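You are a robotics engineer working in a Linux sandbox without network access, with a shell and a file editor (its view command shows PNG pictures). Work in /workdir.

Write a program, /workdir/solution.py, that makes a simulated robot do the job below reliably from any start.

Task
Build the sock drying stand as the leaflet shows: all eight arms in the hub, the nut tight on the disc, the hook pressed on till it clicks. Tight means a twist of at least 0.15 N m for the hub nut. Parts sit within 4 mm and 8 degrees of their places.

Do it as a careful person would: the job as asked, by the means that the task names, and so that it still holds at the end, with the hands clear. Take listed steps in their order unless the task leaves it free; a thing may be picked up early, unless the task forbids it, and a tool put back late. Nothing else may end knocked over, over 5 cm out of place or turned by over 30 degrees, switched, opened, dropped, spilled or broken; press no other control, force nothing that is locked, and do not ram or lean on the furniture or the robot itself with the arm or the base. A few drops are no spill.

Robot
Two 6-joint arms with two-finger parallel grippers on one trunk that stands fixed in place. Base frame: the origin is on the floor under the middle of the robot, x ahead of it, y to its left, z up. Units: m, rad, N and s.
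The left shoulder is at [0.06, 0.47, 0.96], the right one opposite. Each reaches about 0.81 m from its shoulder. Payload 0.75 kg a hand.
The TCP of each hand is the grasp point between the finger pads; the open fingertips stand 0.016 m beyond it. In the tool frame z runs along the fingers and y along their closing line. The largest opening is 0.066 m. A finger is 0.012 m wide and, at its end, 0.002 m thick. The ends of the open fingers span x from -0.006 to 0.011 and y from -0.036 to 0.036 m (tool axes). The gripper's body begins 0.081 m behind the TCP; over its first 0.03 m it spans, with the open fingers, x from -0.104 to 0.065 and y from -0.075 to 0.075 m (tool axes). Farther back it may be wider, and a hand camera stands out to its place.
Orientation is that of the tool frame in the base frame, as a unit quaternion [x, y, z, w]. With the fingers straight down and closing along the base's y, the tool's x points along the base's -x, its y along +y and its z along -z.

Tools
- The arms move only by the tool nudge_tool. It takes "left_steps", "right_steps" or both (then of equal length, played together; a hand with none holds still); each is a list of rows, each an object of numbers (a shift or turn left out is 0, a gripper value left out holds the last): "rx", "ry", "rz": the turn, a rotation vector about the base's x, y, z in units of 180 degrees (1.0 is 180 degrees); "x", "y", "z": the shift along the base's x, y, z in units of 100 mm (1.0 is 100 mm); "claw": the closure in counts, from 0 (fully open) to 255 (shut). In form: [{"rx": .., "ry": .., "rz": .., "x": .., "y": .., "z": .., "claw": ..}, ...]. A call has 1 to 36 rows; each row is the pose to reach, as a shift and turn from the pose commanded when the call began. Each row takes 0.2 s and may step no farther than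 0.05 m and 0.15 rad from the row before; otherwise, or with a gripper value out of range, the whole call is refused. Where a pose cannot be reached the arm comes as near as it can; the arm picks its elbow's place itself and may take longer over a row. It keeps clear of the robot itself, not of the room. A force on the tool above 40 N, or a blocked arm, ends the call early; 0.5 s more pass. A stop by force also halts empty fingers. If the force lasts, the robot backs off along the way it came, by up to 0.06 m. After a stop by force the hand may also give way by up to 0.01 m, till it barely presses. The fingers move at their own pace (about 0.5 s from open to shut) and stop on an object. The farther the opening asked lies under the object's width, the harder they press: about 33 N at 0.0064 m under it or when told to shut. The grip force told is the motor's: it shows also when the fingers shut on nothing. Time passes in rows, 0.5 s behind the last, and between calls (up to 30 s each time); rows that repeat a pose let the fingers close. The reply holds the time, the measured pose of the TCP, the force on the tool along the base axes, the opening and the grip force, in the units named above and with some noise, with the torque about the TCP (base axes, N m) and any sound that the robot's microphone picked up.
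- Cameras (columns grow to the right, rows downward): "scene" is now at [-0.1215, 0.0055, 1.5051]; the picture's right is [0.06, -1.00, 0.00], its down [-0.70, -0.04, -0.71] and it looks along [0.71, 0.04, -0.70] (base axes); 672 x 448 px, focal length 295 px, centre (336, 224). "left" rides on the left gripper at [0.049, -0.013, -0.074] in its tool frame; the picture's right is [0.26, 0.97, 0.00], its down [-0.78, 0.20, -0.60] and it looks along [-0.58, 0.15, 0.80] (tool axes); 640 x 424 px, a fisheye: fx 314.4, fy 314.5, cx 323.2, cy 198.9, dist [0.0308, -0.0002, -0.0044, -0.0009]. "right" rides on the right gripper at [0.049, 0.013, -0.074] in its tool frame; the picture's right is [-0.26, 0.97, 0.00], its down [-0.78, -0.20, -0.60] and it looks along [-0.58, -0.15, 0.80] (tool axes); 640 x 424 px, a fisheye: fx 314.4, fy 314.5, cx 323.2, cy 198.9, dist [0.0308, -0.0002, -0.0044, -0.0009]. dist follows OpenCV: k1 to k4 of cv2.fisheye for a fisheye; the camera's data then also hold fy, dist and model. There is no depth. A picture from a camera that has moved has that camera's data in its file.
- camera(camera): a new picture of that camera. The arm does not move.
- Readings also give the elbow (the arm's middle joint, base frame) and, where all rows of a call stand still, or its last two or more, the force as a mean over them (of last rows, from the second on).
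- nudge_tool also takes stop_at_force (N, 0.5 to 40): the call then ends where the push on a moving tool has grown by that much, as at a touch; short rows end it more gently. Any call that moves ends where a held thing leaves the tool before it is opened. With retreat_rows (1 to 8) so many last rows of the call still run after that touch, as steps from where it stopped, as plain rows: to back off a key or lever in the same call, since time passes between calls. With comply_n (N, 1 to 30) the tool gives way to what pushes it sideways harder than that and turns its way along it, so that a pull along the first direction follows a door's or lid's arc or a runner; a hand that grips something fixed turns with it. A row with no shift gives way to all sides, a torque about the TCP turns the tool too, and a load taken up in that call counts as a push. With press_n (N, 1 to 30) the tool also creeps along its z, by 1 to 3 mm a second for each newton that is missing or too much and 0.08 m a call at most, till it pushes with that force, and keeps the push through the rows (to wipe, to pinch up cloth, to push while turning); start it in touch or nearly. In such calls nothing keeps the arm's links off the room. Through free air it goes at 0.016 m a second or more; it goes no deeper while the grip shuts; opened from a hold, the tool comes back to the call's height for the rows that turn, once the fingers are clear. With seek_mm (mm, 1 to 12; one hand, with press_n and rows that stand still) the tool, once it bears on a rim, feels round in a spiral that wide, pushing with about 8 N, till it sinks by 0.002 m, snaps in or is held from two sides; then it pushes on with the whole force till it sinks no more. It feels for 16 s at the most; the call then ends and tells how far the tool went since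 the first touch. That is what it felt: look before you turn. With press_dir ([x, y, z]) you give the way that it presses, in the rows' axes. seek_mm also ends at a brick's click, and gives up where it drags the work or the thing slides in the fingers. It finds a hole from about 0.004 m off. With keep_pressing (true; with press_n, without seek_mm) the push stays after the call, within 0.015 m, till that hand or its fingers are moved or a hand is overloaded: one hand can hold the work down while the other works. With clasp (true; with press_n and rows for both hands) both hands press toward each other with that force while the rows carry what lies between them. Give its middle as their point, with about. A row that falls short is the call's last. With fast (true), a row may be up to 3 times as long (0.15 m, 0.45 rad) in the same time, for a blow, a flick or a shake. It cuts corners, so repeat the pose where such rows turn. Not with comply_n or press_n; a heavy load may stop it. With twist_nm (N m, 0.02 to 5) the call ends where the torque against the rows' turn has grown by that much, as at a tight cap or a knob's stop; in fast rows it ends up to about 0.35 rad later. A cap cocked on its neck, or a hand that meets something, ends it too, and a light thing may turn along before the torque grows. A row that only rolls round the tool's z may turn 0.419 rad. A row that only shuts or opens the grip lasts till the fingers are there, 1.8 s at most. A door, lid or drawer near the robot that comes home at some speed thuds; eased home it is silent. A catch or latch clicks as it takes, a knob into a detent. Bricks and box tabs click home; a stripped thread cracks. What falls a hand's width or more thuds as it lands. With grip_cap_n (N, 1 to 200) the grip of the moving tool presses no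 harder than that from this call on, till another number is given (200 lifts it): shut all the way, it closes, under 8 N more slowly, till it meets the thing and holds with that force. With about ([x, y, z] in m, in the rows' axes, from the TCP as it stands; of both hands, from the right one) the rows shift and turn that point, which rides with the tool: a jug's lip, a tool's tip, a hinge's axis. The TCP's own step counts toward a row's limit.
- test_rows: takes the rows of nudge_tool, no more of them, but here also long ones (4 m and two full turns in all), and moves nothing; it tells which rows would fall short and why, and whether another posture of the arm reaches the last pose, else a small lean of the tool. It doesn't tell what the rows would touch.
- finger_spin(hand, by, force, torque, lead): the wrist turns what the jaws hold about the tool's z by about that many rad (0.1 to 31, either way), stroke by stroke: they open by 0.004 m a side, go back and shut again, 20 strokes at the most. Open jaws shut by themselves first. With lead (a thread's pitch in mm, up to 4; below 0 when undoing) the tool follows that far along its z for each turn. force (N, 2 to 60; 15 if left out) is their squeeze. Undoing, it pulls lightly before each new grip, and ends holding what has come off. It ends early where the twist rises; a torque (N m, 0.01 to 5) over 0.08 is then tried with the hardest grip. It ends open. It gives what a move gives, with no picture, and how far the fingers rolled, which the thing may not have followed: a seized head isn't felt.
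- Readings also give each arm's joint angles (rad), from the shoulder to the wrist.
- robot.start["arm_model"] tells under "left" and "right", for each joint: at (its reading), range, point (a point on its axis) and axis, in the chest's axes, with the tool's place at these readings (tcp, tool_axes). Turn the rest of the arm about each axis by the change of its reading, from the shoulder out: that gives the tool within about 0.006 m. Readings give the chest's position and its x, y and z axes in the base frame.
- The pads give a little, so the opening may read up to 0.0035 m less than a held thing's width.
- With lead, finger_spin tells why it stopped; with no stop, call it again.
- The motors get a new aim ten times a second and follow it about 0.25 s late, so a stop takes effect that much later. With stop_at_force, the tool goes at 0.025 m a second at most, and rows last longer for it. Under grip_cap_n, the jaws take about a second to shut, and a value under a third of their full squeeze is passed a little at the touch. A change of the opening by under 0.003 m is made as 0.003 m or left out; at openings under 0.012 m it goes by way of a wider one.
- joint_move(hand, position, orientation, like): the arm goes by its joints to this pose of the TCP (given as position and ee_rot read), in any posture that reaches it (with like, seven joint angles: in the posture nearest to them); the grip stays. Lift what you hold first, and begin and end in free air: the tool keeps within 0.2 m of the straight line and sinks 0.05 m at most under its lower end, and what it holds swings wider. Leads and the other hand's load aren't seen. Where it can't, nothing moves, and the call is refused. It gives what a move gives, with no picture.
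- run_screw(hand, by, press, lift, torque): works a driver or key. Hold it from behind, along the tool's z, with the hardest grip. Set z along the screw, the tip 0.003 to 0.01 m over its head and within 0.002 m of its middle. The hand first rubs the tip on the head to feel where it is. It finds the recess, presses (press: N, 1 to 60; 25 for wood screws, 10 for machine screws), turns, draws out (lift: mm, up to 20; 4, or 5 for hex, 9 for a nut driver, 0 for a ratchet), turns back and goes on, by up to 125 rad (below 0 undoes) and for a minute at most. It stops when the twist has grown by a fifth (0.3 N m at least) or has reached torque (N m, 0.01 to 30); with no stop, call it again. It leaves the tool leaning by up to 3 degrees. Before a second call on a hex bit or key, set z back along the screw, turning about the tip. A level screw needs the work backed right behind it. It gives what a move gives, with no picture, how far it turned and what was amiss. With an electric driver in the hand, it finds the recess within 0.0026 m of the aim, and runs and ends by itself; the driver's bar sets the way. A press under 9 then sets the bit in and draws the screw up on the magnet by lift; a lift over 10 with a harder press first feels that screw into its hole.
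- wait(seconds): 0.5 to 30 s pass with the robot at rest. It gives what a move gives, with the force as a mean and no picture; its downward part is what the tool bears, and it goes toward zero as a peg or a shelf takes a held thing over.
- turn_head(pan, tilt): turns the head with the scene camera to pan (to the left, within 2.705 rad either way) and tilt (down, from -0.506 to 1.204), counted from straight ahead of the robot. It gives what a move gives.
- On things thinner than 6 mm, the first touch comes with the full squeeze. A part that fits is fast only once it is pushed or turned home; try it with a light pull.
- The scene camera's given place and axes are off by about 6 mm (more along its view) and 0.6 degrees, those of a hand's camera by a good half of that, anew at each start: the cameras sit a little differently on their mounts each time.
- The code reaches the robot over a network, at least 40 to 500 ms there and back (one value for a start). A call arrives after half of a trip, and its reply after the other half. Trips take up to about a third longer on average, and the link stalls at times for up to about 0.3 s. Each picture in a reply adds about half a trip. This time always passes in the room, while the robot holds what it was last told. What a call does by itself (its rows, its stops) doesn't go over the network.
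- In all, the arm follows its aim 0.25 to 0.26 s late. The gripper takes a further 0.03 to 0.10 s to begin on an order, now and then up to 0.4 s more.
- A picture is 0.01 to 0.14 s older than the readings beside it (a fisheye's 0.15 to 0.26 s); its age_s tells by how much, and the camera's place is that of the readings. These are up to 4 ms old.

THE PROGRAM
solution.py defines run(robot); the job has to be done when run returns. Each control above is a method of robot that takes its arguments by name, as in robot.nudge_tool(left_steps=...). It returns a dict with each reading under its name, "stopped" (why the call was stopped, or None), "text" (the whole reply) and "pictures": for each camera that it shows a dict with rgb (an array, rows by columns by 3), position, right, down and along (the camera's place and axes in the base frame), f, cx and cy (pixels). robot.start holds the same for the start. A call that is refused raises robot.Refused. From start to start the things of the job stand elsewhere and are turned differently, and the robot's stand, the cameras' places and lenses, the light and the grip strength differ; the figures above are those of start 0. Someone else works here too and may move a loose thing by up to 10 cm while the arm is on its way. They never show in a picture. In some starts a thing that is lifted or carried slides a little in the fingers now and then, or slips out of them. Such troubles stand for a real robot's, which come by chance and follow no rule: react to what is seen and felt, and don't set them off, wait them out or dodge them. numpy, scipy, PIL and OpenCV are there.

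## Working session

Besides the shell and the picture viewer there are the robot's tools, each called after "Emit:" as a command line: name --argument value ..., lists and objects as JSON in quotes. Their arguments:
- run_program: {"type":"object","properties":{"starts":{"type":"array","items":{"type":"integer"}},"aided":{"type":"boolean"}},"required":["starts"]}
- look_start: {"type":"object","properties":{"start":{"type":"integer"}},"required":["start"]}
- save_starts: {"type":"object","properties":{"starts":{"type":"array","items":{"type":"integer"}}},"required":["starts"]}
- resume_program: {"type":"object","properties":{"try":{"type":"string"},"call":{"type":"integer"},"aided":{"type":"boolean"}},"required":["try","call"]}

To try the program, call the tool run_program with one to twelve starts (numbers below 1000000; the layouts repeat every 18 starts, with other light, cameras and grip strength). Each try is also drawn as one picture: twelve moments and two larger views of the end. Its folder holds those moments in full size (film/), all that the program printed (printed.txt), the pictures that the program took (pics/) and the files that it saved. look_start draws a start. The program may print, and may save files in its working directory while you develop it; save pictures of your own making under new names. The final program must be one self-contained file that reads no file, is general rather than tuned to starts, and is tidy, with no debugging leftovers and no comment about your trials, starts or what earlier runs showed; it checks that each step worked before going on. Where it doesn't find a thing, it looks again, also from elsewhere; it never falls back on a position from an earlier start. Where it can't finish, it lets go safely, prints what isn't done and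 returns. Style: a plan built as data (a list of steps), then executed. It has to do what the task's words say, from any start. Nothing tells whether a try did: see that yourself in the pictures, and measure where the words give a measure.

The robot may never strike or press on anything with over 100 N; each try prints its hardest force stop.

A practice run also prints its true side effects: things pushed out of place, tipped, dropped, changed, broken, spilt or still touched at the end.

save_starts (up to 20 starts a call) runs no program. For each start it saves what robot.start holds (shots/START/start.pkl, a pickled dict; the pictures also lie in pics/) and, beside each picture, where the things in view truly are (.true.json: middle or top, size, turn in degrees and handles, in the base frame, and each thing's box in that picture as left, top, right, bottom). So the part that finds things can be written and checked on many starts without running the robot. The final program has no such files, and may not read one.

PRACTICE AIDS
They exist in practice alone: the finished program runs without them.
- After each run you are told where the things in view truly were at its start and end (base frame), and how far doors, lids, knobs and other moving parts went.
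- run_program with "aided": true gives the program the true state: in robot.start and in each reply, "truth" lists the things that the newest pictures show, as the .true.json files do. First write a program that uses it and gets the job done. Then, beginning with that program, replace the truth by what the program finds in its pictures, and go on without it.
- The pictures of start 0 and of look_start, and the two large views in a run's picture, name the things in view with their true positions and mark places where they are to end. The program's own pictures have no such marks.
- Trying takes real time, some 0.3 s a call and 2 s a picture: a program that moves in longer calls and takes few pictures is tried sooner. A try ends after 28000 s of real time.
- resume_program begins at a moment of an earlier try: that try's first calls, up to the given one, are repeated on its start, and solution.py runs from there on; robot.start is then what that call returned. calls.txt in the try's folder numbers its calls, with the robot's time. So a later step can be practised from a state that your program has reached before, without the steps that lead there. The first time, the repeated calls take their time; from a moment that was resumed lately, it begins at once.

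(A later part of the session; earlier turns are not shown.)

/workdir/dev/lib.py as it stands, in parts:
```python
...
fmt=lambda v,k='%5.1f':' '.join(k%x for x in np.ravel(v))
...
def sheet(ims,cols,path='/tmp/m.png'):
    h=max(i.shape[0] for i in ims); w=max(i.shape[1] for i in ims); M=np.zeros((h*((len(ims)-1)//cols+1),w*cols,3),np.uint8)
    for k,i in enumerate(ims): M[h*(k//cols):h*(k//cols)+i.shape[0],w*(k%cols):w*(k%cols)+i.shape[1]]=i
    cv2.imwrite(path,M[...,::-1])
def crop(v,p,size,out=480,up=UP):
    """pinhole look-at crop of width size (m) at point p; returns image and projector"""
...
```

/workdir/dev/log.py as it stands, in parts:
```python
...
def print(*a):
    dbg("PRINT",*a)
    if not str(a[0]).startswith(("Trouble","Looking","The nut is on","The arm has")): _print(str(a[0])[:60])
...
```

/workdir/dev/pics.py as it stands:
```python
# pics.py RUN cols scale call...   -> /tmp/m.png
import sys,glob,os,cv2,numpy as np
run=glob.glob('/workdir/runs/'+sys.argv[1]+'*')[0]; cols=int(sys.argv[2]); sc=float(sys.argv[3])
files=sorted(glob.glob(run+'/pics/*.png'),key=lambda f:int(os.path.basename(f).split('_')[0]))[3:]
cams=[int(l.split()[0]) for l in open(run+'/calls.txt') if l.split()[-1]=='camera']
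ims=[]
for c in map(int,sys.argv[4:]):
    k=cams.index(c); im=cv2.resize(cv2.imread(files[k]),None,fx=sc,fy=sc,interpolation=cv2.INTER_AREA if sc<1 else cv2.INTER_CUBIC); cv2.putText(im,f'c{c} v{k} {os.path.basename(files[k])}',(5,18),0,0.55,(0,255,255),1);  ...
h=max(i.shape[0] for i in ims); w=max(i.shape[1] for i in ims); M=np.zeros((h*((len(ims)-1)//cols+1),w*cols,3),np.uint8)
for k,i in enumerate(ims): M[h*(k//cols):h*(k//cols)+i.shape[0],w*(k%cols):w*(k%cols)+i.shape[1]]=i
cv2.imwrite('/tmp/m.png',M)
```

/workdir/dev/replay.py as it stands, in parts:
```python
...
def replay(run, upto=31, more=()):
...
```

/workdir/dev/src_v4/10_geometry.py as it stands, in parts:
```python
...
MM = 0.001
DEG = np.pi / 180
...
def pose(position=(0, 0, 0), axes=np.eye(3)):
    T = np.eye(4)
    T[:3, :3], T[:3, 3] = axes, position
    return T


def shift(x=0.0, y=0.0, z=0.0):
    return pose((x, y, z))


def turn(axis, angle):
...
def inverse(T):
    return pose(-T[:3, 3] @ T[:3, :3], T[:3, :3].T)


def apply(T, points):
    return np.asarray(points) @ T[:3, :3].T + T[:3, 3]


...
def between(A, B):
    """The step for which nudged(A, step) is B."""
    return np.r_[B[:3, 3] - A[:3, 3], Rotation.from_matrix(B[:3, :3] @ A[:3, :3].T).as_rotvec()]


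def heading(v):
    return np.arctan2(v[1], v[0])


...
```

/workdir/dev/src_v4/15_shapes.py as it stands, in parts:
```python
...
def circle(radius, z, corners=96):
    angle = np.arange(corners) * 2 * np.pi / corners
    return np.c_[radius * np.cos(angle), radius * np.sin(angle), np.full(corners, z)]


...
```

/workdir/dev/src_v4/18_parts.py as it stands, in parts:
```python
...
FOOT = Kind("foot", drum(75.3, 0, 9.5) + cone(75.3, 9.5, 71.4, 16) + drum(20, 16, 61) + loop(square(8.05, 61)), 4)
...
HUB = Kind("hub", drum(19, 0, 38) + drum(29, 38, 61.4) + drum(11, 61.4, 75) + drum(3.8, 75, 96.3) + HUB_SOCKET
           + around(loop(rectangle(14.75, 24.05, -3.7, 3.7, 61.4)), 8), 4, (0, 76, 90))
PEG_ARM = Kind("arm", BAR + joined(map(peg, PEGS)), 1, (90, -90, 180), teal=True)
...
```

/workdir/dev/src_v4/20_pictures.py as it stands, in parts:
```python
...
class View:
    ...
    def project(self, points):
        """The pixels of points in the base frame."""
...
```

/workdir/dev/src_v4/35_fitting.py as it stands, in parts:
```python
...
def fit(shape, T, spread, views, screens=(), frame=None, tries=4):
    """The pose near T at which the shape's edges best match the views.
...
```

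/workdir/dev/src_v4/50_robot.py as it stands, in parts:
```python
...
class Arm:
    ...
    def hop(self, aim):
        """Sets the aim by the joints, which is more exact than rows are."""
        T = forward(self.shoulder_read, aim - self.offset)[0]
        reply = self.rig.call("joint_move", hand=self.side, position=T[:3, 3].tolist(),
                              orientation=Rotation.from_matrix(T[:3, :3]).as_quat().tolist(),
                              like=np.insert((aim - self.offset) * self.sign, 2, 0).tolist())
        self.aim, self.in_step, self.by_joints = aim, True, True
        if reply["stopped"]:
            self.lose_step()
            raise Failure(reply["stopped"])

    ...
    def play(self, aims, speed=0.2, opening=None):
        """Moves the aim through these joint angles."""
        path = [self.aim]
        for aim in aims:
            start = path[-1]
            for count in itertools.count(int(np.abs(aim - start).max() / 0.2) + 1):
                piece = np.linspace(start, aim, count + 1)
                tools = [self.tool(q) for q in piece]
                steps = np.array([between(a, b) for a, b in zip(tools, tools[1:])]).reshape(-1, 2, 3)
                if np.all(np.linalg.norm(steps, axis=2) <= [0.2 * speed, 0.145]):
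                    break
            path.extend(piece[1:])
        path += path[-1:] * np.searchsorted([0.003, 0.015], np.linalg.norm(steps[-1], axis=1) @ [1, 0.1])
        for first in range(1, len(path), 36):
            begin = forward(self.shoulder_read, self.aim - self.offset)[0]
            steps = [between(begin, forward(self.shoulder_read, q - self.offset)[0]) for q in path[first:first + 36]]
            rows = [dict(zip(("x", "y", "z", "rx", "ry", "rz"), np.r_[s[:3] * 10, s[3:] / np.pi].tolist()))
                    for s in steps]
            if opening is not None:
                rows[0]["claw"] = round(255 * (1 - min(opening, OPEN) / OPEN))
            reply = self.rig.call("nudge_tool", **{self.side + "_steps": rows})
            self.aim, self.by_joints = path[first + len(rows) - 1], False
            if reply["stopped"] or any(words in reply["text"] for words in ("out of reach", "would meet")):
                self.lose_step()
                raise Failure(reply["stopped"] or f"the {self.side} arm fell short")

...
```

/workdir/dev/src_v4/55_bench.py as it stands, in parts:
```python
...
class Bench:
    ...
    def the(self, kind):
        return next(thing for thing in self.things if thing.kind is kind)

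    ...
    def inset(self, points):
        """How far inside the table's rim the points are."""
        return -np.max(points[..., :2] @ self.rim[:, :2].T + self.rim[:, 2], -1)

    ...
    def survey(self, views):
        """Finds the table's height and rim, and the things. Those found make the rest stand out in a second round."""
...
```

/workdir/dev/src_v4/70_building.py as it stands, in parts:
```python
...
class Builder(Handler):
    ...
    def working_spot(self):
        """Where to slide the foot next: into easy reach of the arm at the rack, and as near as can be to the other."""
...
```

```bash
cd /workdir && cat src/35_fitting.py src/55_bench.py
```

```text
# ---------------------------------------------------------------- fitting shapes to pictures

FAINT = 0.016


def outline(edges, eye):
    """Where the edge samples lie for an eye at this place."""
    centre, direction, radius = edges[:, :3], edges[:, 3:6], edges[:, 6:]
    sight = np.cross(direction, np.cross(eye - centre, direction))
    sine = np.minimum(np.abs(radius) / (np.linalg.norm(sight, axis=1, keepdims=True) + 1e-9), 1)
    return centre + radius * np.sqrt(1 - sine ** 2) * np.cross(direction, unit(sight)) + abs(radius) * sine * unit(sight)


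class Probe:
    """The edges that one view shows near the edges of a shape, up to reach pixels to either side."""

    def __init__(self, shape, T, view, screens, reach, stride=1):
        eye = view.pose[:3, 3]
        own_eye = apply(inverse(T), eye)
        local = outline(shape.edges[::stride], own_eye)
        points, direction = apply(T, local), shape.edges[::stride, 3:6] @ T[:3, :3].T
        seen = view.shows(view.project(points)) & (np.abs(np.sum(unit(points - eye) * direction, 1)) < 0.97)
        seen[seen] = ~shape.blocks(local[seen], own_eye, -0.15 * MM)
        seen[seen] = ~hidden(points[seen], eye, view.screens + list(screens))
        self.points, self.count = points[seen], seen.sum()
        if not self.count:
            return
        self.pixels = view.project(self.points)
        by_shift = (view.project(self.points[:, None] + 1e-5 * np.eye(3)) - self.pixels[:, None]) * 1e5
        along = np.einsum("ni,nij->nj", direction[seen], by_shift)
        self.weight = np.minimum(np.linalg.norm(along, axis=1) * 2 * MM / 5, 1)
        self.normal = unit(along)[:, ::-1] * [1, -1]
        across = np.einsum("nij,nj->ni", by_shift, self.normal)
        self.by_step = np.c_[across, np.cross(self.points - T[:3, 3], across)]
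        self.roughness = 0.5 * MM * np.linalg.norm(across, axis=1)
        self.sight = unit(self.points.mean(0) - eye)

        offsets = np.arange(-reach - 1, reach + 2)
        track = self.pixels[:, None] + offsets[:, None] * self.normal[:, None]
        x, y = view.slopes_at(track)
        nx, ny = self.normal.T[..., None, None].astype(np.float32)
        rise, skew = np.sqrt(((x * nx + y * ny) ** 2).mean(2)), ((y * nx - x * ny) ** 2).mean(2)
        before, here, after = rise[:, :-2], rise[:, 1:-1], rise[:, 2:]
        power = np.maximum(here ** 2 - 4 * skew[:, 1:-1], 0) * ((here > before) & (here >= after))
        self.strength = power / (power + FAINT ** 2) * (0.7 + 0.3 * np.tanh(here / (6 * FAINT)))
        bend = np.minimum(before + after - 2 * here, -1e-6)
        self.place = offsets[1:-1] + np.clip((before - after) / (2 * bend), -0.5, 0.5)
        self.reach = reach

    def match(self, step, blur):
        """For the shape moved by this step: how well each sample lies on an edge, and how far that is."""
        miss = self.place - (self.by_step @ step)[:, None]
        pull = self.strength * np.exp(-0.5 * (miss / blur) ** 2)
        return pull.max(1), (pull * miss).sum(1) / (pull.sum(1) + 1e-9)

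    def rate(self, steps, blur):
        """The same, roughly, for many steps at once."""
        nearness = np.exp(-0.5 * (np.arange(-3 * blur, 3 * blur + 1) / blur) ** 2)
        spread = np.minimum(cv2.filter2D(self.strength, -1, nearness[None], borderType=cv2.BORDER_CONSTANT), 0.9)
        column = np.clip(np.rint(self.by_step @ steps.T).astype(int) + self.reach + 1, 0, 2 * self.reach + 2)
        return self.weight @ np.take_along_axis(np.pad(spread, ((0, 0), (1, 1))), column, 1)


@dataclasses.dataclass
class Fit:
    pose: np.ndarray
    quality: float = 0.0
    support: float = 0.0
    strays: np.ndarray = None

    @property
    def merit(self):
        """The share of its edges that were found, marked down where they are few."""
        return self.quality * self.support / (self.support + 8)


def refine(shape, T, views, screens, expected, stiffness, rounds):
    """Draws a shape onto the nearest edges.

    Each camera may stray a little from its place, and more along its sight, as apparent size tells little."""
    strays = np.zeros((len(views), 6))
    for blurs in rounds:
        probes = [Probe(shape, nudged(T, own), view, screens, int(3 * blurs[0] + 2))
                  for view, own in zip(views, strays)]
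        step, moves = np.zeros(6), np.zeros_like(strays)
        for blur in blurs:
            normal, pull = stiffness.copy(), stiffness @ (between(T, expected) - step)
            support, total, own_terms = 0.0, 1e-9, []
            for k, probe in enumerate(probes):
                if not probe.count:
                    continue
                hold, miss = probe.match(step + moves[k], blur)
                weight = probe.weight * hold / (hold + 0.25) / (blur ** 2 + probe.roughness ** 2)
                H, g = weight * probe.by_step.T @ probe.by_step, weight * probe.by_step.T @ miss
                growth = np.abs(probe.by_step[:, :3] @ probe.sight)
                lengthwise = probe.sight * min(0.4 * (weight @ growth) / (weight @ growth ** 2 + 1e-9), 0.008)
                tether = np.linalg.inv(views[k].stray ** 2 * np.eye(3) + np.outer(lengthwise, lengthwise))
                loose = np.linalg.inv(H[:3, :3] + tether)
                own_pull = g[:3] - tether @ (strays[k] + moves[k])[:3]
                normal += H - H[:, :3] @ loose @ H[:3]
                pull += g - H[:, :3] @ loose @ own_pull
                own_terms.append((k, loose @ own_pull, loose @ H[:3]))
                support, total = support + probe.weight @ hold, total + probe.weight.sum()
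            change = np.linalg.solve(normal, pull)
            step += change
            for k, free, tied in own_terms:
                moves[k, :3] += free - tied @ change
        T, strays = nudged(T, step), strays + moves
    sideways = [np.cross(probe.sight, np.cross(own[:3], probe.sight)) if probe.count else np.zeros(3)
                for probe, own in zip(probes, strays)]
    return Fit(T, support / total, support, np.array(sideways))


def ranked(shape, poses, views, screens=()):
    """The poses, those first at which the views show the most edges near the shape's."""
    def rating(T):
        probes = [Probe(shape, T, view, screens, 6, stride=3) for view in views]
        return sum(probe.weight @ (probe.match(np.zeros(6), 2)[0] - 0.15) for probe in probes if probe.count)

    return sorted(poses, key=rating, reverse=True)


def fit(shape, T, spread, views, screens=(), frame=None, tries=4):
    """The pose near T at which the shape's edges best match the views.

    spread tells how far it may shift and turn along the axes of the frame; without one, about its middle."""
    frame = pose(apply(T, shape.ball[0])) if frame is None else frame
    axes = frame[:3, :3]
    factor = np.block([[axes, cross_matrices(frame[:3, 3] - T[:3, 3]) @ axes], [0 * axes, axes]]) * spread
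    stiffness = np.linalg.inv(factor @ factor.T)
    draws = np.random.default_rng(0).normal(size=(1500, 6))
    steps, rating, moves = draws @ factor.T, np.zeros(len(draws)), []
    for view in views:
        first = Probe(shape, T, view, screens, 1, stride=3)
        if first.count > 5:
            moves.append(first.by_step[::max(1, first.count // 12)] @ steps.T)
            size = np.sqrt(np.mean(moves[-1] ** 2))
            probe = Probe(shape, T, view, screens, int(min(3 * size + 3, 60)), stride=3)
            rating += probe.rate(steps, int(np.clip(size / 4, 2, 4)))
    if not moves:
        return Fit(T)
    moves, starts = np.vstack(moves), [T]
    for _ in range(tries - 1):
        best = rating.argmax()
        if rating[best] > 0:
            starts.append(nudged(T, steps[best]))
            rating[np.mean((moves - moves[:, [best]]) ** 2, 0) < 3.0 ** 2] = 0
    rough = [refine(shape, start, views, screens, T, stiffness, [(3, 3, 2, 2), (2, 1.4, 1, 1)])
             for start in starts]
    best = max(rough, key=lambda f: f.support * f.quality - 0.2 * between(T, f.pose) @ stiffness @ between(T, f.pose))
    return refine(shape, best.pose, views, screens, T, stiffness, [(1.6, 1.3, 1, 0.8, 0.8, 0.8)])


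# ---------------------------------------------------------------- what stands where

FOUND, SURE = 0.3, 0.45


@dataclasses.dataclass(eq=False)
class Thing:
    """A thing and its pose, if that is known. Its holder is the foot, the rack or the board that it is stuck in."""
    kind: Kind
    pose: np.ndarray = None
    last_pose: np.ndarray = None
    holder: Kind = None

    @property
    def middle(self):
        return apply(self.pose, self.kind.shape.ball[0])

    @property
    def fitted(self):
        return self.holder is FOOT

    def lose(self):
        self.last_pose, self.pose, self.holder = self.pose, None, None


class Bench:
    """The table, the things on it, and the robot's own fixed parts."""

    def __init__(self, rig):
        self.rig = rig
        kinds = [FOOT, RACK, BOARD, LEAFLET, POLE, HUB, DISC, NUT, HOOK] + [PEG_ARM] * 8
        self.things = [Thing(kind) for kind in kinds]
        shoulders = [arm.shoulder_read for arm in rig.arms.values()]
        self.heights = shoulders[0][2, 3] - np.arange(0.15, 0.29, LAYER)
        self.height, self.rim, self.table_edge = self.heights[0], None, None
        self.fixed = [(block(-400, 118, -590, 590, -200, -125), np.mean(shoulders, 0))]
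        self.fixed += [(drum(88, -125, -35) + drum(60, -35, 35), T) for T in shoulders]

    def the(self, kind):
        return next(thing for thing in self.things if thing.kind is kind)

    def bodies(self, *but):
        """The things whose places are known, other than these and those in the hands."""
        but += tuple(arm.held for arm in self.rig.arms.values())
        return [(thing.kind.shape, thing.pose) for thing in self.things if thing.pose is not None and thing not in but]

    def screens(self, but=None):
        held = [body for arm in self.rig.arms.values() if arm.held is not but for body in self.load(arm)]
        return [(shape, T, 0.3 * MM) for shape, T in self.bodies(but) + held]

    def load(self, arm, q=None):
        return [(arm.held.kind.shape, arm.tool(q) @ arm.hold)] if arm.held else []

    def room(self, bodies, others, enough=0.03):
        """The least gap from the bodies to the others, the table and the robot's fixed parts."""
        lowest = min(apply(T, shape.corners)[:, 2].min() for shape, T in bodies)
        return clearance(bodies, others + self.fixed, min(enough, lowest - self.height))

    def inset(self, points):
        """How far inside the table's rim the points are."""
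        return -np.max(points[..., :2] @ self.rim[:, :2].T + self.rim[:, 2], -1)

    def match(self, thing, at, views, spread, frame=None, wider=None):
        """The best fit of a thing near a pose, within the wider spread if that fits clearly better."""
        screens = self.screens(thing)
        found = fit(thing.kind.shape, at, spread, views, screens, frame)
        if wider is not None:
            farther = fit(thing.kind.shape, at, wider, views, screens, frame, tries=6)
            dbg('   wider', 'm %.2f s %.0f' % (farther.merit, farther.support), fmt(1e3 * between(at, farther.pose))) if farther.merit > max(0.25, 1.04 * found.merit) else 0
            found = farther if farther.merit > 1.15 * found.merit else found
            if found.merit < FOUND + 0.05 and thing.kind is PEG_ARM:
                slid = look_alike(thing.kind, found.pose, views, screens)
                found = slid if slid.merit > 1.3 * found.merit else found
        dbg('   refit', thing.kind.name, 'm %.2f s %.0f' % (found.merit, found.support), fmt(1e3 * between(at, found.pose)), note(views, thing.kind, found))
        share = teal_share(thing.kind, found.pose, views, screens)
        return found if (share > 0.25 if thing.kind.teal else share < 0.55) else Fit(at)

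    def refit(self, thing, views, spread, frame=None, wider=None):
        """Corrects a thing's pose from new views. Returns the fit, or None if the views do not show the thing there."""
        found = self.match(thing, thing.pose, views, spread, frame, wider)
        if found.merit < FOUND:
            return None
        self.move(thing, found.pose)
        return found

    def find_slide(self, pole, views, frame):
        """Finds how far the pole has slid down in the fingers. Its long edges fit at any height, so each is tried."""
        spread = [3 * MM, 0.5 * MM, 3 * MM, 0.015, 0.05, 0.015]
        fits = [fit(POLE.shape, shift(z=-slide * MM) @ pole.pose, spread, views, self.screens(pole), frame, tries=2)
                for slide in range(0, 40, 6)]
        best = max(fits, key=lambda found: found.merit)
        dbg('   slide', fmt([f.merit for f in fits], '%.2f'))
        if best.merit > 1.06 * fits[0].merit:
            pole.pose = best.pose

    def move(self, thing, T):
        for part in self.group(thing):
            if part is not thing:
                part.pose = T @ inverse(thing.pose) @ part.pose
        thing.pose = T

    def find(self, thing, relief, least=SURE, heights=None, kind=None):
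        """Seeks a thing in its holder, where it was, and wherever it may rest. Tells whether a fit has the least merit."""
        def views_of(T):
            return best_views(relief.views, apply(T, kind.shape.ball[0]))

        if thing.fitted:
            return self.find_stand(relief)
        kind, lost, options = kind or thing.kind, thing.last_pose is not None, []
        snug, loose = [1.5 * MM] * 3 + [0.02] * 3, [3 * MM, 3 * MM, 5 * MM, 0.1, 0.1, 0.05]
        for holder, T in self.holders(thing):
            found = self.match(thing, T, views_of(T), snug)
            if found.merit > (0.55 if lost else FOUND):
                break
            options.append(found)
        else:
            if lost:
                options += [self.match(thing, T, views_of(T), snug, T, loose)
                            for T in self.wedged(thing) + [thing.last_pose]]
            heights = self.height + 8 * MM * np.arange(2 + lost) if heights is None else heights
            options.append(search(kind, relief, heights, self.bodies(*self.group(thing))))
            holder, found = None, max(options, key=lambda option: option.merit)
            if found.merit > 0.2 and (kind.sides > 1 or kind is PEG_ARM):
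                found = max(found, look_alike(kind, found.pose, views_of(found.pose), self.screens(thing)),
                            key=lambda option: option.merit * option.support)
            dbg('   search', kind.name, 'm %.2f s %.0f' % (found.merit, found.support), found.pose is not None and fmt(found.pose[:3, 3] * 1e3), '%.2f' % options[-1].merit)
            if found.merit + 0.08 * (kind is NUT) < least:
                return False
        self.move(thing, found.pose)
        thing.holder = holder
        relief.explain(thing.kind.shape, thing.pose)
        return True

    def find_stand(self, relief):
        """Seeks what has been built so far: the foot first and, if that has moved, how the whole is turned."""
        foot, best = self.the(FOOT), Fit(None)
        whole = joined(part.kind.shape.at(inverse(foot.pose) @ part.pose) for part in self.group(foot))
        screens = [(*body, 0) for body in self.bodies(*self.group(foot))]
        spread, yaw = [3 * MM, 3 * MM, MM, 0.004, 0.004, 0.03], heading(foot.pose[:3, 0])
        for T in relief.guesses(FOOT, FOOT.rests[0], [self.height], each=1):
            views = best_views(relief.views, T[:3, 3], 4)
            place = fit(FOOT.shape, T, spread, views, screens).pose[:3, 3]
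            most = 44 if np.linalg.norm((place - foot.pose[:3, 3])[:2]) > 3 * MM or len(self.group(foot)) > 3 else 2
            turns = [pose(place) @ turn("z", yaw + angle * DEG) for angle in range(-most, most + 1, 2)]
            T = ranked(whole, turns, views, screens)[0]
            best = max(best, fit(whole, T, spread, views, screens, T), key=lambda found: found.merit)
        dbg('   stand', 'm %.2f s %.0f' % (best.merit, best.support), best.pose is not None and fmt(between(foot.pose, best.pose) * 1e3))
        if best.merit > FOUND - 0.05:
            self.move(foot, best.pose)
        return best.merit > FOUND - 0.05

    def group(self, thing):
        """The thing and all that goes with it."""
        return [part for part in self.things if part is thing or part.holder is (FOOT if thing.fitted else thing.kind)]

    def find_near(self, thing, views, spot, least):
        extent = 0.3 if thing.kind is RACK else 0.2
        relief = Relief(best_views(views, spot, 6) or views, np.array([spot[:2] - extent, spot[:2] + extent]))
        relief.on_table = self.inset(relief.cells) > -0.02
        for shape, T in self.bodies(*self.group(thing)) + [(self.table_edge, np.eye(4))]:
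            relief.explain(shape, T)
        return self.find(thing, relief, least)

    def wedged(self, thing):
        """The poses in which the pole may stick in the mouth of its cup."""
        board = self.the(BOARD).pose
        return [board @ T for T in WEDGED_IN_CUP] if thing.kind is POLE and board is not None else []

    def holders(self, thing):
        """The free places of the cup or the rack that are made for this thing."""
        holder, places = {POLE: (BOARD, [CUP]), PEG_ARM: (RACK, RACK_SLOTS)}.get(thing.kind, (BOARD, []))
        if self.the(holder).pose is None:
            return []
        taken = [T[:3, 3] for shape, T in self.bodies(thing) if shape is thing.kind.shape]
        places = [self.the(holder).pose @ place for place in places]
        return [(holder, T) for T in places if all(np.linalg.norm(T[:3, 3] - other) > 0.015 for other in taken)]

    def balance_colours(self, views):
        """Notes how each camera shows white: as the foot, where that is not overexposed."""
        foot = self.the(FOOT)
        for camera, white in self.rig.whites.items():
            seen = np.vstack([white] + [colours(FOOT, foot.pose, view) for view in views if view.camera == camera])
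            white[:] = np.sqrt(3) * np.median(unit(seen[seen.max(1) < 250]), 0)

    def survey(self, views):
        """Finds the table's height and rim, and the things. Those found make the rest stand out in a second round."""
        relief, foot = Relief(views), self.the(FOOT)
        if not self.find(foot, relief, FOUND + 0.06, self.heights):
            raise Failure("the foot is not to be seen")
        self.height = foot.pose[2, 3]
        self.balance_colours(views)
        rim = relief.table_top(self.height, foot.middle)
        self.rim, self.table_edge = ConvexHull(rim).equations, loop(np.insert(rim, 2, self.height, 1) / MM)
        relief.explain(self.table_edge, np.eye(4))
        full_rack = Kind("full rack", RACK.shape + joined(PEG_ARM.shape.at(slot) for slot in RACK_SLOTS), 1)
        for kind, looks in ((RACK, full_rack), (BOARD, BOARD), (LEAFLET, LEAFLET)):
            self.find(self.the(kind), relief, FOUND + 0.06, [self.height], looks)
        self.height = np.median([T[2, 3] for _, T in self.bodies(self.the(LEAFLET))])
        for thing in 2 * (self.things[9:] + self.things[4:9]):
            if thing.pose is None:
                self.find(thing, relief)
```

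```bash
cd /workdir && cat > dev/t60.py <<'E'
exec(open('/workdir/dev/replay.py').read())
w,V,view,files=replay('055_start89')
W={k:view(k) for k in range(31,67)}
for v in W.values(): v.screens=[]
print([ (k,v.camera[0]) for k,v in W.items()])
pickle.dump({k:(v.camera,v.pose,v.tool) for k,v in W.items()},open('/tmp/w89.pkl','wb'))
# hub
T0=pose([0.372,0.061,0.774-0.0305+0.128])
for ks in [(48,49),(55,56),(58,59),(60,61),(62,63),(64,)]:
    vs=[W[k] for k in ks]
    for v in vs: v.stray=0.001
    best=max((fit(HUB.shape,T0@turn('z',a*DEG),[4*MM]*3+[0.02,0.02,0.1],vs) for a in range(0,45,9)),key=lambda f:f.merit)
    print(ks,'hub m %.2f'%best.merit,fmt(1e3*best.pose[:3,3]),fmt(best.pose[:2,2]/DEG),'%.1f'%(heading(best.pose[:3,0])/DEG))
    H=best.pose
    for a in range(0,360,45):
        S=H@turn('z',a*DEG)@shift(0.0194,0,0.0614)
        f=fit(PEG_ARM.shape,S@turn('y',0.07),[2*MM,2*MM,4*MM,0.08,0.08,0.08],vs,[(HUB.shape,H,0)],S,8)
        if f.merit>0.25: print('    ',a,'m %.2f'%f.merit,fmt(1e3*between(np.eye(4),inverse(S)@f.pose)))
p=apply(H,[0,0,0.06])
sheet([crop(W[k],p,0.1,400)[0] for k in (55,56,58,59,60,61,62,63)],4)
E
time python3 dev/t60.py
```

```text
[281. 279. 301.  97. 167. 127. 112. 116. 255.  63.  75. 129.  21. 153.  13. 158.  84. 155. 356. 305. 226. 240. 365. 132. 184. 303. 140. 374. 181. 306. 253.]
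[(31, 'l'), (32, 'l'), (33, 'r'), (34, 'l'), (35, 'r'), (36, 'l'), (37, 'l'), (38, 'r'), (39, 'r'), (40, 'l'), (41, 'r'), (42, 'l'), (43, 'l'), (44, 'r'), (45, 'l'), (46, 'l'), (47, 'r'), (48, 'r'), (49, 'l'), (50, 'l'), (51, 'r'), (52, 'l'), (53, 'r'), (54, 'l'), (55, 'l'), (56, 'r'), (57, 'l'), (58, 'r'), (59, 'l'), (60, 'r'), (61, 'l'), (62, 'l'), (63, 'r'), (64, 'l'), (65, 'r'), (66, 'l')]
(48, 49) hub m 0.59 370.7  63.8 871.5   0.3   0.2 44.5
(55, 56) hub m 0.54 370.5  63.9 871.9  -0.3  -0.8 -0.0
     225 m 0.54   0.4   0.8   0.6  86.7  69.9  -3.8
(58, 59) hub m 0.42 370.8  64.8 871.7  -0.5  -1.1 0.3
     225 m 0.57   0.9   0.3   1.2  44.2  38.9  -9.9
(60, 61) hub m 0.40 370.7  64.2 872.2  -0.4  -0.7 45.1
     180 m 0.61   0.9   0.4   0.6  34.6  41.6  -4.2
     270 m 0.33   0.1   1.3   5.2  93.3 -57.7  46.3
(62, 63) hub m 0.41 371.0  64.3 872.0   0.2  -1.6 44.7
     180 m 0.62   1.1   0.2   0.9  12.3  42.5  -3.9
     270 m 0.54   0.1   2.0   1.1 155.3  63.1   0.3
(64,) hub m 0.43 371.5  63.3 871.1   0.2  -0.9 44.7
     180 m 0.69   0.7  -0.5   2.0 -38.8  71.3   7.9
     270 m 0.46   0.0  -0.6   5.7 210.4 -88.1 -11.5
real	0m11.647s
user	0m18.365s
sys	0m0.547s
```

View /tmp/m.png

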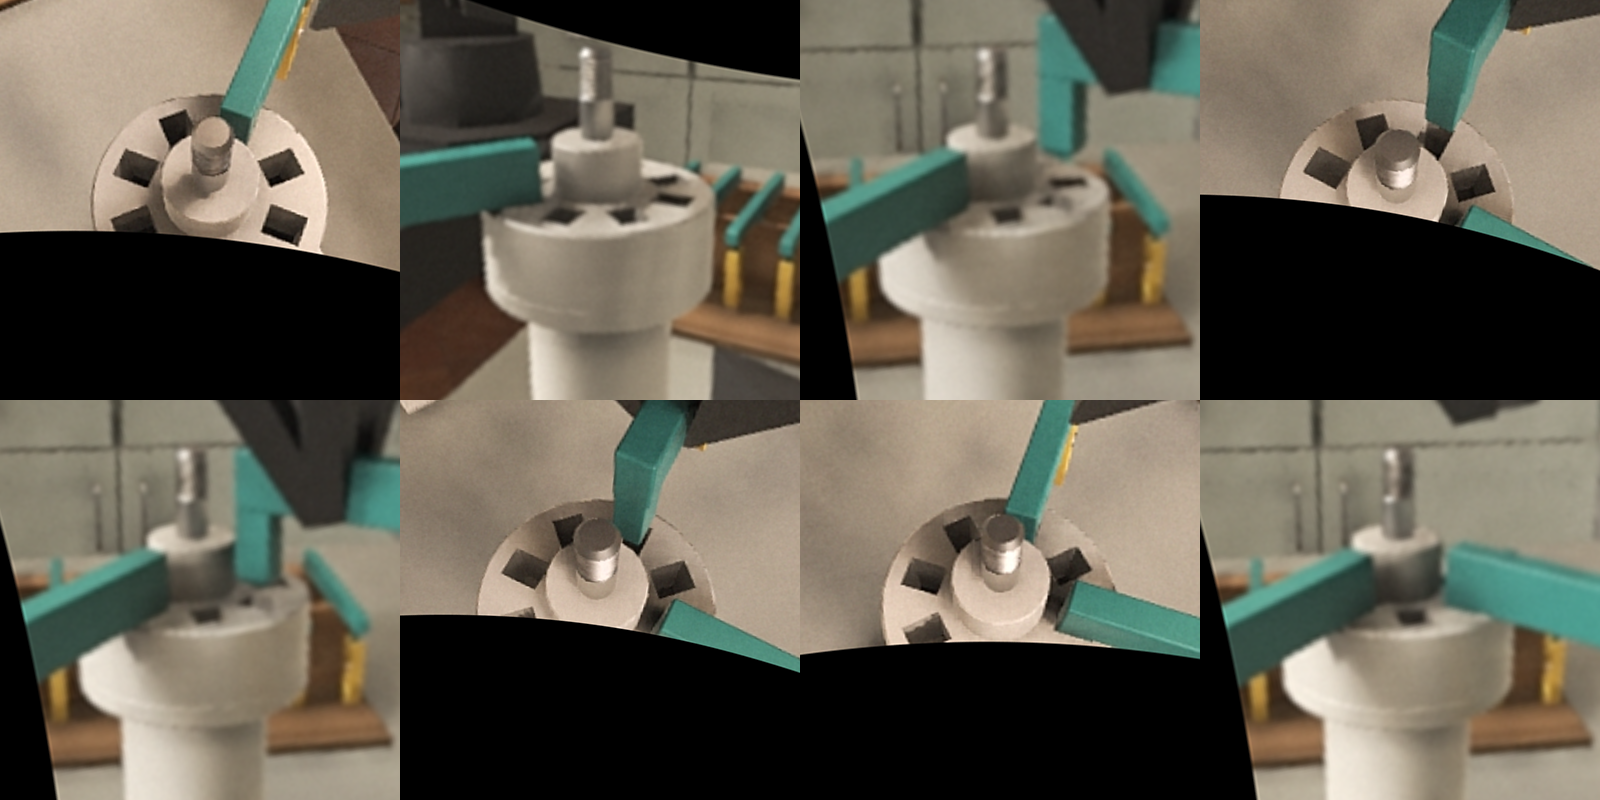

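```bash
cd /workdir && sed -n '68,290p' runs/055_start90/calls.txt | sed 's/ s / /; s/nudge_tool/n/; s/joint_move/j/; s/camera/C/' | awk '{printf "%s%s ", $3, ($3=="C")? $1"@"int($2):""}'; echo; cat > dev/t61.py <<'E'
exec(open('/workdir/dev/replay.py').read())
VERBOSE=False
w,V,view,files=replay('055_start90')
b=w.bench; b.survey(V); f=b.the(FOOT)
print('foot',f.pose[:3,3],'height',b.height,'spot',w.working_spot())
for y in (-0.3,0,0.085,0.3): print(y,[round(float(b.inset(np.array([x,y]))),3) for x in (0.3,0.361,0.4)])
ims=[]
for v in V[:3]:
    im=v.rgb.copy()
    for q in v.project(b.table_edge.edges[::4,:3]): cv2.circle(im,tuple(int(x) for x in q),1,(255,0,0),-1)
    ims.append(im)
sheet(ims[:2],2)
E
time python3 dev/t61.py; grep -c "sticks\|sit right" runs/*/printed.txt runs/*/dbg.txt | grep -v ':0'
```

```text
n n C70@131 n j j j n j j n n n n n n n j n n j n n n n C93@167 n C95@170 n C97@174 n n C100@187 n j n j j n n n n n j n n j n n n C118@210 n C120@215 n C122@218 n C124@226 n j n j n n n n n n n C136@244 n C138@250 n j n j j j n n n n n n C151@268 n C153@273 n j n j n n n n C162@291 C163@291 n j C166@295 n C168@303 C169@303 j j j j j j j j n n n n n C183@327 C184@327 n n n n C189@341 n j j n n n n C197@355 n C199@358 n C201@361 n C203@369 n C205@383 n j n j j j n n n n n C217@407 C218@408 n n n n n C224@426 n j j n n n n C232@439 n j n j j j n n n C242@454 n j j j n n n n n C252@476 n j n j j j n n n n C263@497 C264@498 n j C267@501 n C269@508 C270@508 j j j j j j j j j j j j j j j j j j j n 
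[332. 296. 306. 148. 189. 138.  96. 189. 256.  36.  61. 172.  86. 227.  77. 177. 119. 220. 183. 134. 181. 105. 173.  89. 158. 259. 248. 279. 222. 277. 305.]
foot [0.564  0.0113 0.743 ] height 0.7426965464740318 spot [0.4    0.07   0.7427]
-0.3 [-0.015, 0.046, 0.085]
0 [-0.044, 0.016, 0.055]
0.085 [-0.053, 0.008, 0.047]
0.3 [-0.074, -0.013, 0.026]
runs/027_start3/printed.txt:1
runs/055_start89/printed.txt:1
runs/027_start3/dbg.txt:1
real	1m5.408s
user	1m29.046s
sys	0m4.578s
```

View /tmp/m.png

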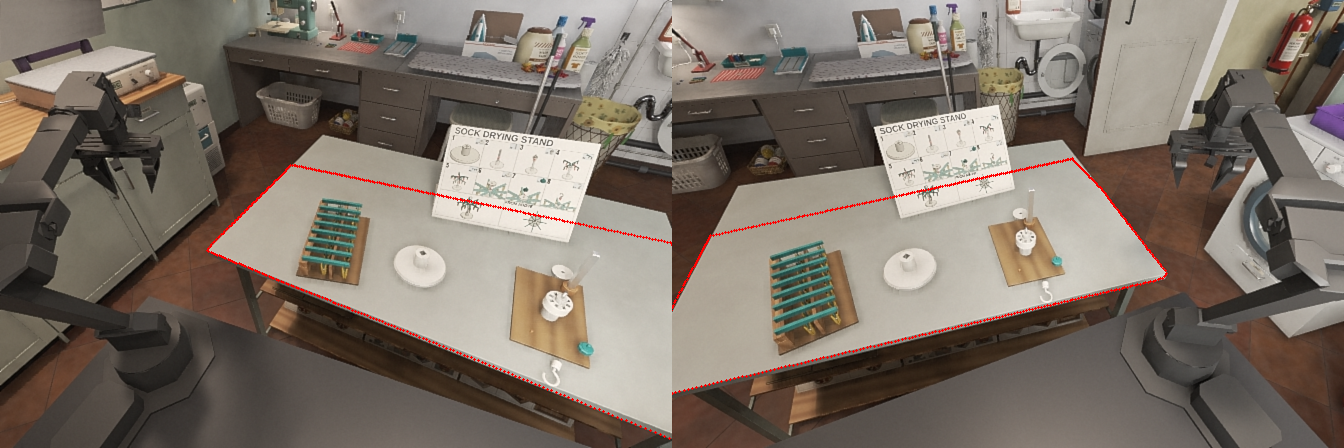

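```bash
cd /workdir && cat src/50_robot.py
```

```text
# ---------------------------------------------------------------- the robot

OPEN = 0.066
STIFFNESS = np.array([100.0, 260, 260, 40, 80, 28])
IDLE_FRICTION = np.array([0.42, 0.4, 0.5, 0.09, 0.18, 0.12])
LOAD_FRICTION = np.array([0, 0.57, 0.55, 0, 0.1, 0])


class Arm:
    """One arm. Joint angles and tool poses are the true ones, as far as the calibration knows them."""

    def __init__(self, rig, side):
        self.rig, self.side = rig, side
        start = rig.readings
        model = start["arm_model"][side]
        self.sign = np.array([1 if axis == "y" else np.sign(model["axis"][0][2]) for axis, _ in CHAIN])
        self.limits = np.delete(model["range"], 2, 0) + [0.04, -0.04]
        self.limits[2, 0], self.limits[4, 0] = 0.38, 0.25
        self.shoulder_read = pose(np.round(np.add(start["chest position"], model["point"][1]), 2))
        self.mount_read = inverse(self.tool_read()) @ View(side, start["pictures"][side]).read
        self.aim = self.offset = np.zeros(6)
        self.calibrate(np.zeros(18))
        self.way, self.trim = np.zeros(6), np.zeros(6)
        self.in_step = self.by_joints = self.makeshift = False
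        self.held = self.hold = self.width = None

    def calibrate(self, errors):
        self.aim, self.offset = self.aim + errors[:6] - self.offset, errors[:6]
        self.mount = nudged(self.mount_read, errors[6:12])
        self.shoulder = nudged(self.shoulder_read, errors[12:])

    def reading(self, name):
        return np.array(self.rig.readings[f"{self.side}_{name}"], float)

    def tool_read(self):
        return pose(self.reading("position"), Rotation.from_quat(self.reading("ee_rot")).as_matrix())

    def joints(self):
        """The joint angles, made finer by the reading of the tool's position."""
        q = np.delete(self.reading("joint angles"), 2) * self.sign
        where = forward(self.shoulder_read, q)[0][:3, 3]
        J = jacobian(self.shoulder_read, q, where)[:3]
        return q + J.T @ np.linalg.solve(J @ J.T + 0.02 * np.eye(3), self.reading("position") - where) + self.offset

    def tool(self, q=None):
        return forward(self.shoulder, self.joints() if q is None else q)[0]

    def opening(self):
        return float(self.reading("gripper_width"))

    def has_slipped(self):
        return self.held and (self.width is None or abs(self.opening() - self.width) > 3 * MM)

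    def solve(self, T):
        """Joint angles for a tool pose, or None where it is out of reach or near a singular posture."""
        q = backward(self.shoulder, T)
        return q if self.margin(q) >= 0 else None

    def reach(self, T):
        q = self.solve(T)
        if q is None:
            raise Failure(f"the {self.side} arm cannot reach there")
        return q

    def margin(self, q):
        """How far the nearest joint is from its limit."""
        return np.minimum(q - self.offset - self.limits[:, 0], self.limits[:, 1] - q + self.offset).min(-1)

    def strain(self, T):
        """How awkward tool poses are: about 0 if easy, 1 near a limit or stretched, infinite beyond or folded up."""
        q = backward(self.shoulder, T)
        margin, elbow = self.margin(q), q[..., 2]
        cost = np.exp(np.minimum(0.1 - margin, 1) / 0.12) + 2 * np.maximum(1.25 - elbow, 0) ** 2
        return np.where((margin > 0.04) & (elbow < 2.75), cost, np.inf)

    def sag(self, q):
        """How far each joint comes to rest from its aim under the arm's own weight."""
        T, points, _ = forward(self.shoulder, q)
        weights = ((points[4], 3.2, 3), (apply(T, [0, 0, -0.1]), 5.8, 5))
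        torque = sum(-weight * jacobian(self.shoulder, q, point)[2] * (np.arange(6) < bearers)
                     for point, weight, bearers in weights)
        return torque / STIFFNESS

    def flex(self, q, force):
        """How far each joint's aim has to lie beyond it for the tool to exert this force."""
        return force @ jacobian(self.shoulder, q, self.tool(q)[:3, 3])[:3] / STIFFNESS

    def dead_band(self, q):
        """How far each joint trails its aim through friction, which grows with the load."""
        return IDLE_FRICTION / STIFFNESS + LOAD_FRICTION * np.abs(self.sag(q))

    def bodies(self, q=None, opening=None):
        """The fingers, the palm, the forearm and the upper arm."""
        q = self.joints() if q is None else q
        T, points, _ = forward(self.shoulder, q)
        upper = self.shoulder @ turn("z", q[0]) @ turn("y", q[1])
        forearm = pose(points[4], (upper @ turn("y", q[2]))[:3, :3])
        hand = hand_bodies(T, self.opening() if opening is None else opening)
        return hand + [(FOREARM_LINK, forearm), (UPPER_LINK, upper)]

    def hop(self, aim):
        """Sets the aim by the joints, which is more exact than rows are."""
        T = forward(self.shoulder_read, aim - self.offset)[0]
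        reply = self.rig.call("joint_move", hand=self.side, position=T[:3, 3].tolist(),
                              orientation=Rotation.from_matrix(T[:3, :3]).as_quat().tolist(),
                              like=np.insert((aim - self.offset) * self.sign, 2, 0).tolist())
        self.aim, self.in_step, self.by_joints = aim, True, True
        if reply["stopped"]:
            self.lose_step()
            raise Failure(reply["stopped"])

    def jump(self, q):
        self.hop(q - self.sag(q))

    def play(self, aims, speed=0.2, opening=None):
        """Moves the aim through these joint angles."""
        path = [self.aim]
        for aim in aims:
            start = path[-1]
            for count in itertools.count(int(np.abs(aim - start).max() / 0.2) + 1):
                piece = np.linspace(start, aim, count + 1)
                tools = [self.tool(q) for q in piece]
                steps = np.array([between(a, b) for a, b in zip(tools, tools[1:])]).reshape(-1, 2, 3)
                if np.all(np.linalg.norm(steps, axis=2) <= [0.2 * speed, 0.145]):
                    break
            path.extend(piece[1:])
        path += path[-1:] * np.searchsorted([0.003, 0.015], np.linalg.norm(steps[-1], axis=1) @ [1, 0.1])
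        for first in range(1, len(path), 36):
            begin = forward(self.shoulder_read, self.aim - self.offset)[0]
            steps = [between(begin, forward(self.shoulder_read, q - self.offset)[0]) for q in path[first:first + 36]]
            rows = [dict(zip(("x", "y", "z", "rx", "ry", "rz"), np.r_[s[:3] * 10, s[3:] / np.pi].tolist()))
                    for s in steps]
            if opening is not None:
                rows[0]["claw"] = round(255 * (1 - min(opening, OPEN) / OPEN))
            reply = self.rig.call("nudge_tool", **{self.side + "_steps": rows})
            self.aim, self.by_joints = path[first + len(rows) - 1], False
            if reply["stopped"] or any(words in reply["text"] for words in ("out of reach", "would meet")):
                self.lose_step()
                raise Failure(reply["stopped"] or f"the {self.side} arm fell short")

    def lose_step(self):
        """After a stop the robot aims at where it stood, which is known only roughly."""
        self.aim, self.in_step, self.by_joints = self.joints(), False, False

    def aims(self, path, force=None):
        """The aims that draw the joints along this path against friction and weight, and add a force at the tool."""
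        aims, last = [], self.joints()
        for q in path:
            moves = np.abs(q - last) > 0.0012
            self.way, last = np.where(moves, np.sign(q - last), self.way), np.where(moves, q, last)
            aims.append(q - self.sag(q) + self.way * self.dead_band(q) + self.trim)
            if force is not None:
                aims[-1] += self.flex(q, force)
        return aims

    def straight(self, T):
        """Joint angles along the straight line to a tool pose."""
        start = self.tool()
        step = between(start, T)
        count = int(max(np.linalg.norm(step[:3]) / 0.02, np.linalg.norm(step[3:]) / 0.12)) + 1
        return [self.reach(nudged(start, step * (k + 1) / count)) for k in range(count)]

    def glide(self, T, speed=0.12, force=None):
        self.play(self.aims(self.straight(T), force), speed)

    def press(self, T, push, speed):
        """Goes straight to a pose and then bears down on what is there."""
        path = self.straight(T)
        self.play(self.aims(path) + self.aims(path[-1:], -push * UP), speed)

    def sink(self, depth):
        """Lowers the tool by up to this depth, till it comes down on something."""
        start, sunk, before = self.tool(), 0.0, -np.inf
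        while before + 0.8 * MM < sunk < depth:
            self.hop(*self.aims([self.reach(shift(z=-sunk - 4 * MM) @ start)]))
            sunk, before = start[2, 3] - self.tool()[2, 3], sunk

    def settle(self, T, slack, point=(0, 0, 0), tries=6):
        """Brings a point of the tool within slack (sideways, in height, in turn) of its place at T.

        Where the tool meets something, it stays just over that."""
        trim = self.trim
        if not self.by_joints:
            self.hop(*self.aims([self.reach(T)]))
        for _ in range(tries):
            miss = between(self.tool() @ pose(point), T @ pose(point)) / np.repeat(slack, [2, 1, 3])
            if max(np.linalg.norm(miss[:2]), abs(miss[2]), np.linalg.norm(miss[3:])) < 1 or self.is_blocked():
                break
            self.correct(T, slack, point)
        self.trim = self.lag()
        if self.is_blocked():
            dbg('      touched', self.reading('ft_force'), fmt(self.trim * 1e3, '%.0f'))
            self.trim = trim
            self.hop(*self.aims([self.reach(shift(z=1.5 * MM) @ self.tool())]))
        dbg('      settled', _, fmt(between(self.tool() @ pose(point), T @ pose(point)) * 1e3), '| trim', fmt(self.trim * 1e3, '%.0f'))

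    def lag(self):
        """How far the aim lies from where weight and friction alone would put it."""
        q = self.joints()
        return self.aim - (q - self.sag(q) + self.way * self.dead_band(q))

    def is_blocked(self):
        return self.reading("ft_force")[2] > 9 or np.abs(self.lag()).max() > 0.024

    def correct(self, T, slack, point):
        """One small move toward T: the one with the least expected miss, as a joint that turns back lands less surely."""
        q, scale, options = self.joints(), 1 / np.repeat(slack, [2, 1, 3]), []
        here = self.tool(q) @ pose(point)
        miss, J = scale * between(here, T @ pose(point)), scale[:, None] * jacobian(self.shoulder, q, here[:3, 3])
        for used in itertools.product((0, 1), repeat=3):
            free = J * (used + (1, 1, 1))
            move = np.linalg.solve(free.T @ free + 10 * np.eye(6), free.T @ miss)
            scatter = np.where(move * self.way < 0, 0.3 * self.dead_band(q), 0.0007) * (move != 0)
            options.append((np.sum((J @ move - miss) ** 2) + np.sum((J * scatter) ** 2), move))
        self.trim = self.lag()
        self.hop(*self.aims([q + min(options, key=lambda option: option[0])[1]]))

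    def relax(self, opening=None):
        """Takes all strain out of the arm where it stands."""
        self.way = np.zeros(6)
        self.play(self.aims([self.joints()]), opening=opening)

    def grip(self, opening):
        self.play([self.aim], opening=opening)


class Rig:
    """The robot: its latest readings, its two arms and its cameras."""

    def __init__(self, robot):
        self.robot, self.readings = robot, robot.start
        self.arms = {side: Arm(self, side) for side in ("left", "right")}
        self.head_mount, self.sounds = np.eye(4), ""
        self.whites = {camera: np.ones(3) for camera in robot.start["pictures"]}

    def call(self, name, **arguments):
        try:
            reply = getattr(self.robot, name)(**arguments)
        except self.robot.Refused as refusal:
            raise Failure(f"{name} was refused: {refusal}") from refusal
        if "left_position" in reply:
            self.readings = reply
        self.sounds += str(reply.get("heard", ""))
        return reply

    def camera_pose(self, view):
        if view.camera == "scene":
            return view.read @ self.head_mount
        arm = self.arms[view.camera]
        return arm.tool(view.joints + arm.offset) @ arm.mount

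    def look(self, camera):
        view = View(camera, self.call("camera", camera=camera)["pictures"][camera])
        for arm in self.arms.values():
            q = arm.joints()
            if arm.side == camera:
                exact = backward(arm.shoulder_read, view.read @ inverse(arm.mount_read))
                if np.abs(exact + arm.offset - q).max() < 0.05:
                    q = exact + arm.offset
                view.joints, view.tool = q - arm.offset, arm.tool(q)
                view.screens += [(shape, T, 0.8 * MM) for shape, T in hand_bodies(view.tool, arm.opening() + 3.6 * MM)[:2]]
            else:
                view.screens += [(shape, T, 2 * MM) for shape, T in arm.bodies(q, arm.opening() + 4 * MM)]
        view.pose, view.white = self.camera_pose(view), self.whites[camera]
        return view

    def calibrate(self, views):
        """Finds the joints' offsets and how the arms and cameras sit, from pictures of a room at rest."""
        def camera_poses(errors):
            self.head_mount = nudged(np.eye(4), errors[:6])
            for arm, own in zip(self.arms.values(), errors[6:].reshape(2, -1)):
                arm.calibrate(own)
            return [self.camera_pose(view) for view in views]

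        spread = np.repeat([8 * MM, 0.01] + [0.02, 0.04, 3 * MM, 0.006, 2 * MM, 0.005] * 2, 3)
        errors, agreeing = bundle_adjust(feature_tracks(views), camera_poses, spread)
        for view, T in zip(views, camera_poses(errors)):
            moved = T @ inverse(view.pose)
            view.screens = [(shape, moved @ U, margin) for shape, U, margin in view.screens]
            view.pose = T
        return agreeing
```

```bash
cd /workdir && python3 dev/pics.py 055_start90 4 0.6 70 93 95 100 118 122 124 136 138 151 162 163
```

```text
(no output)
```

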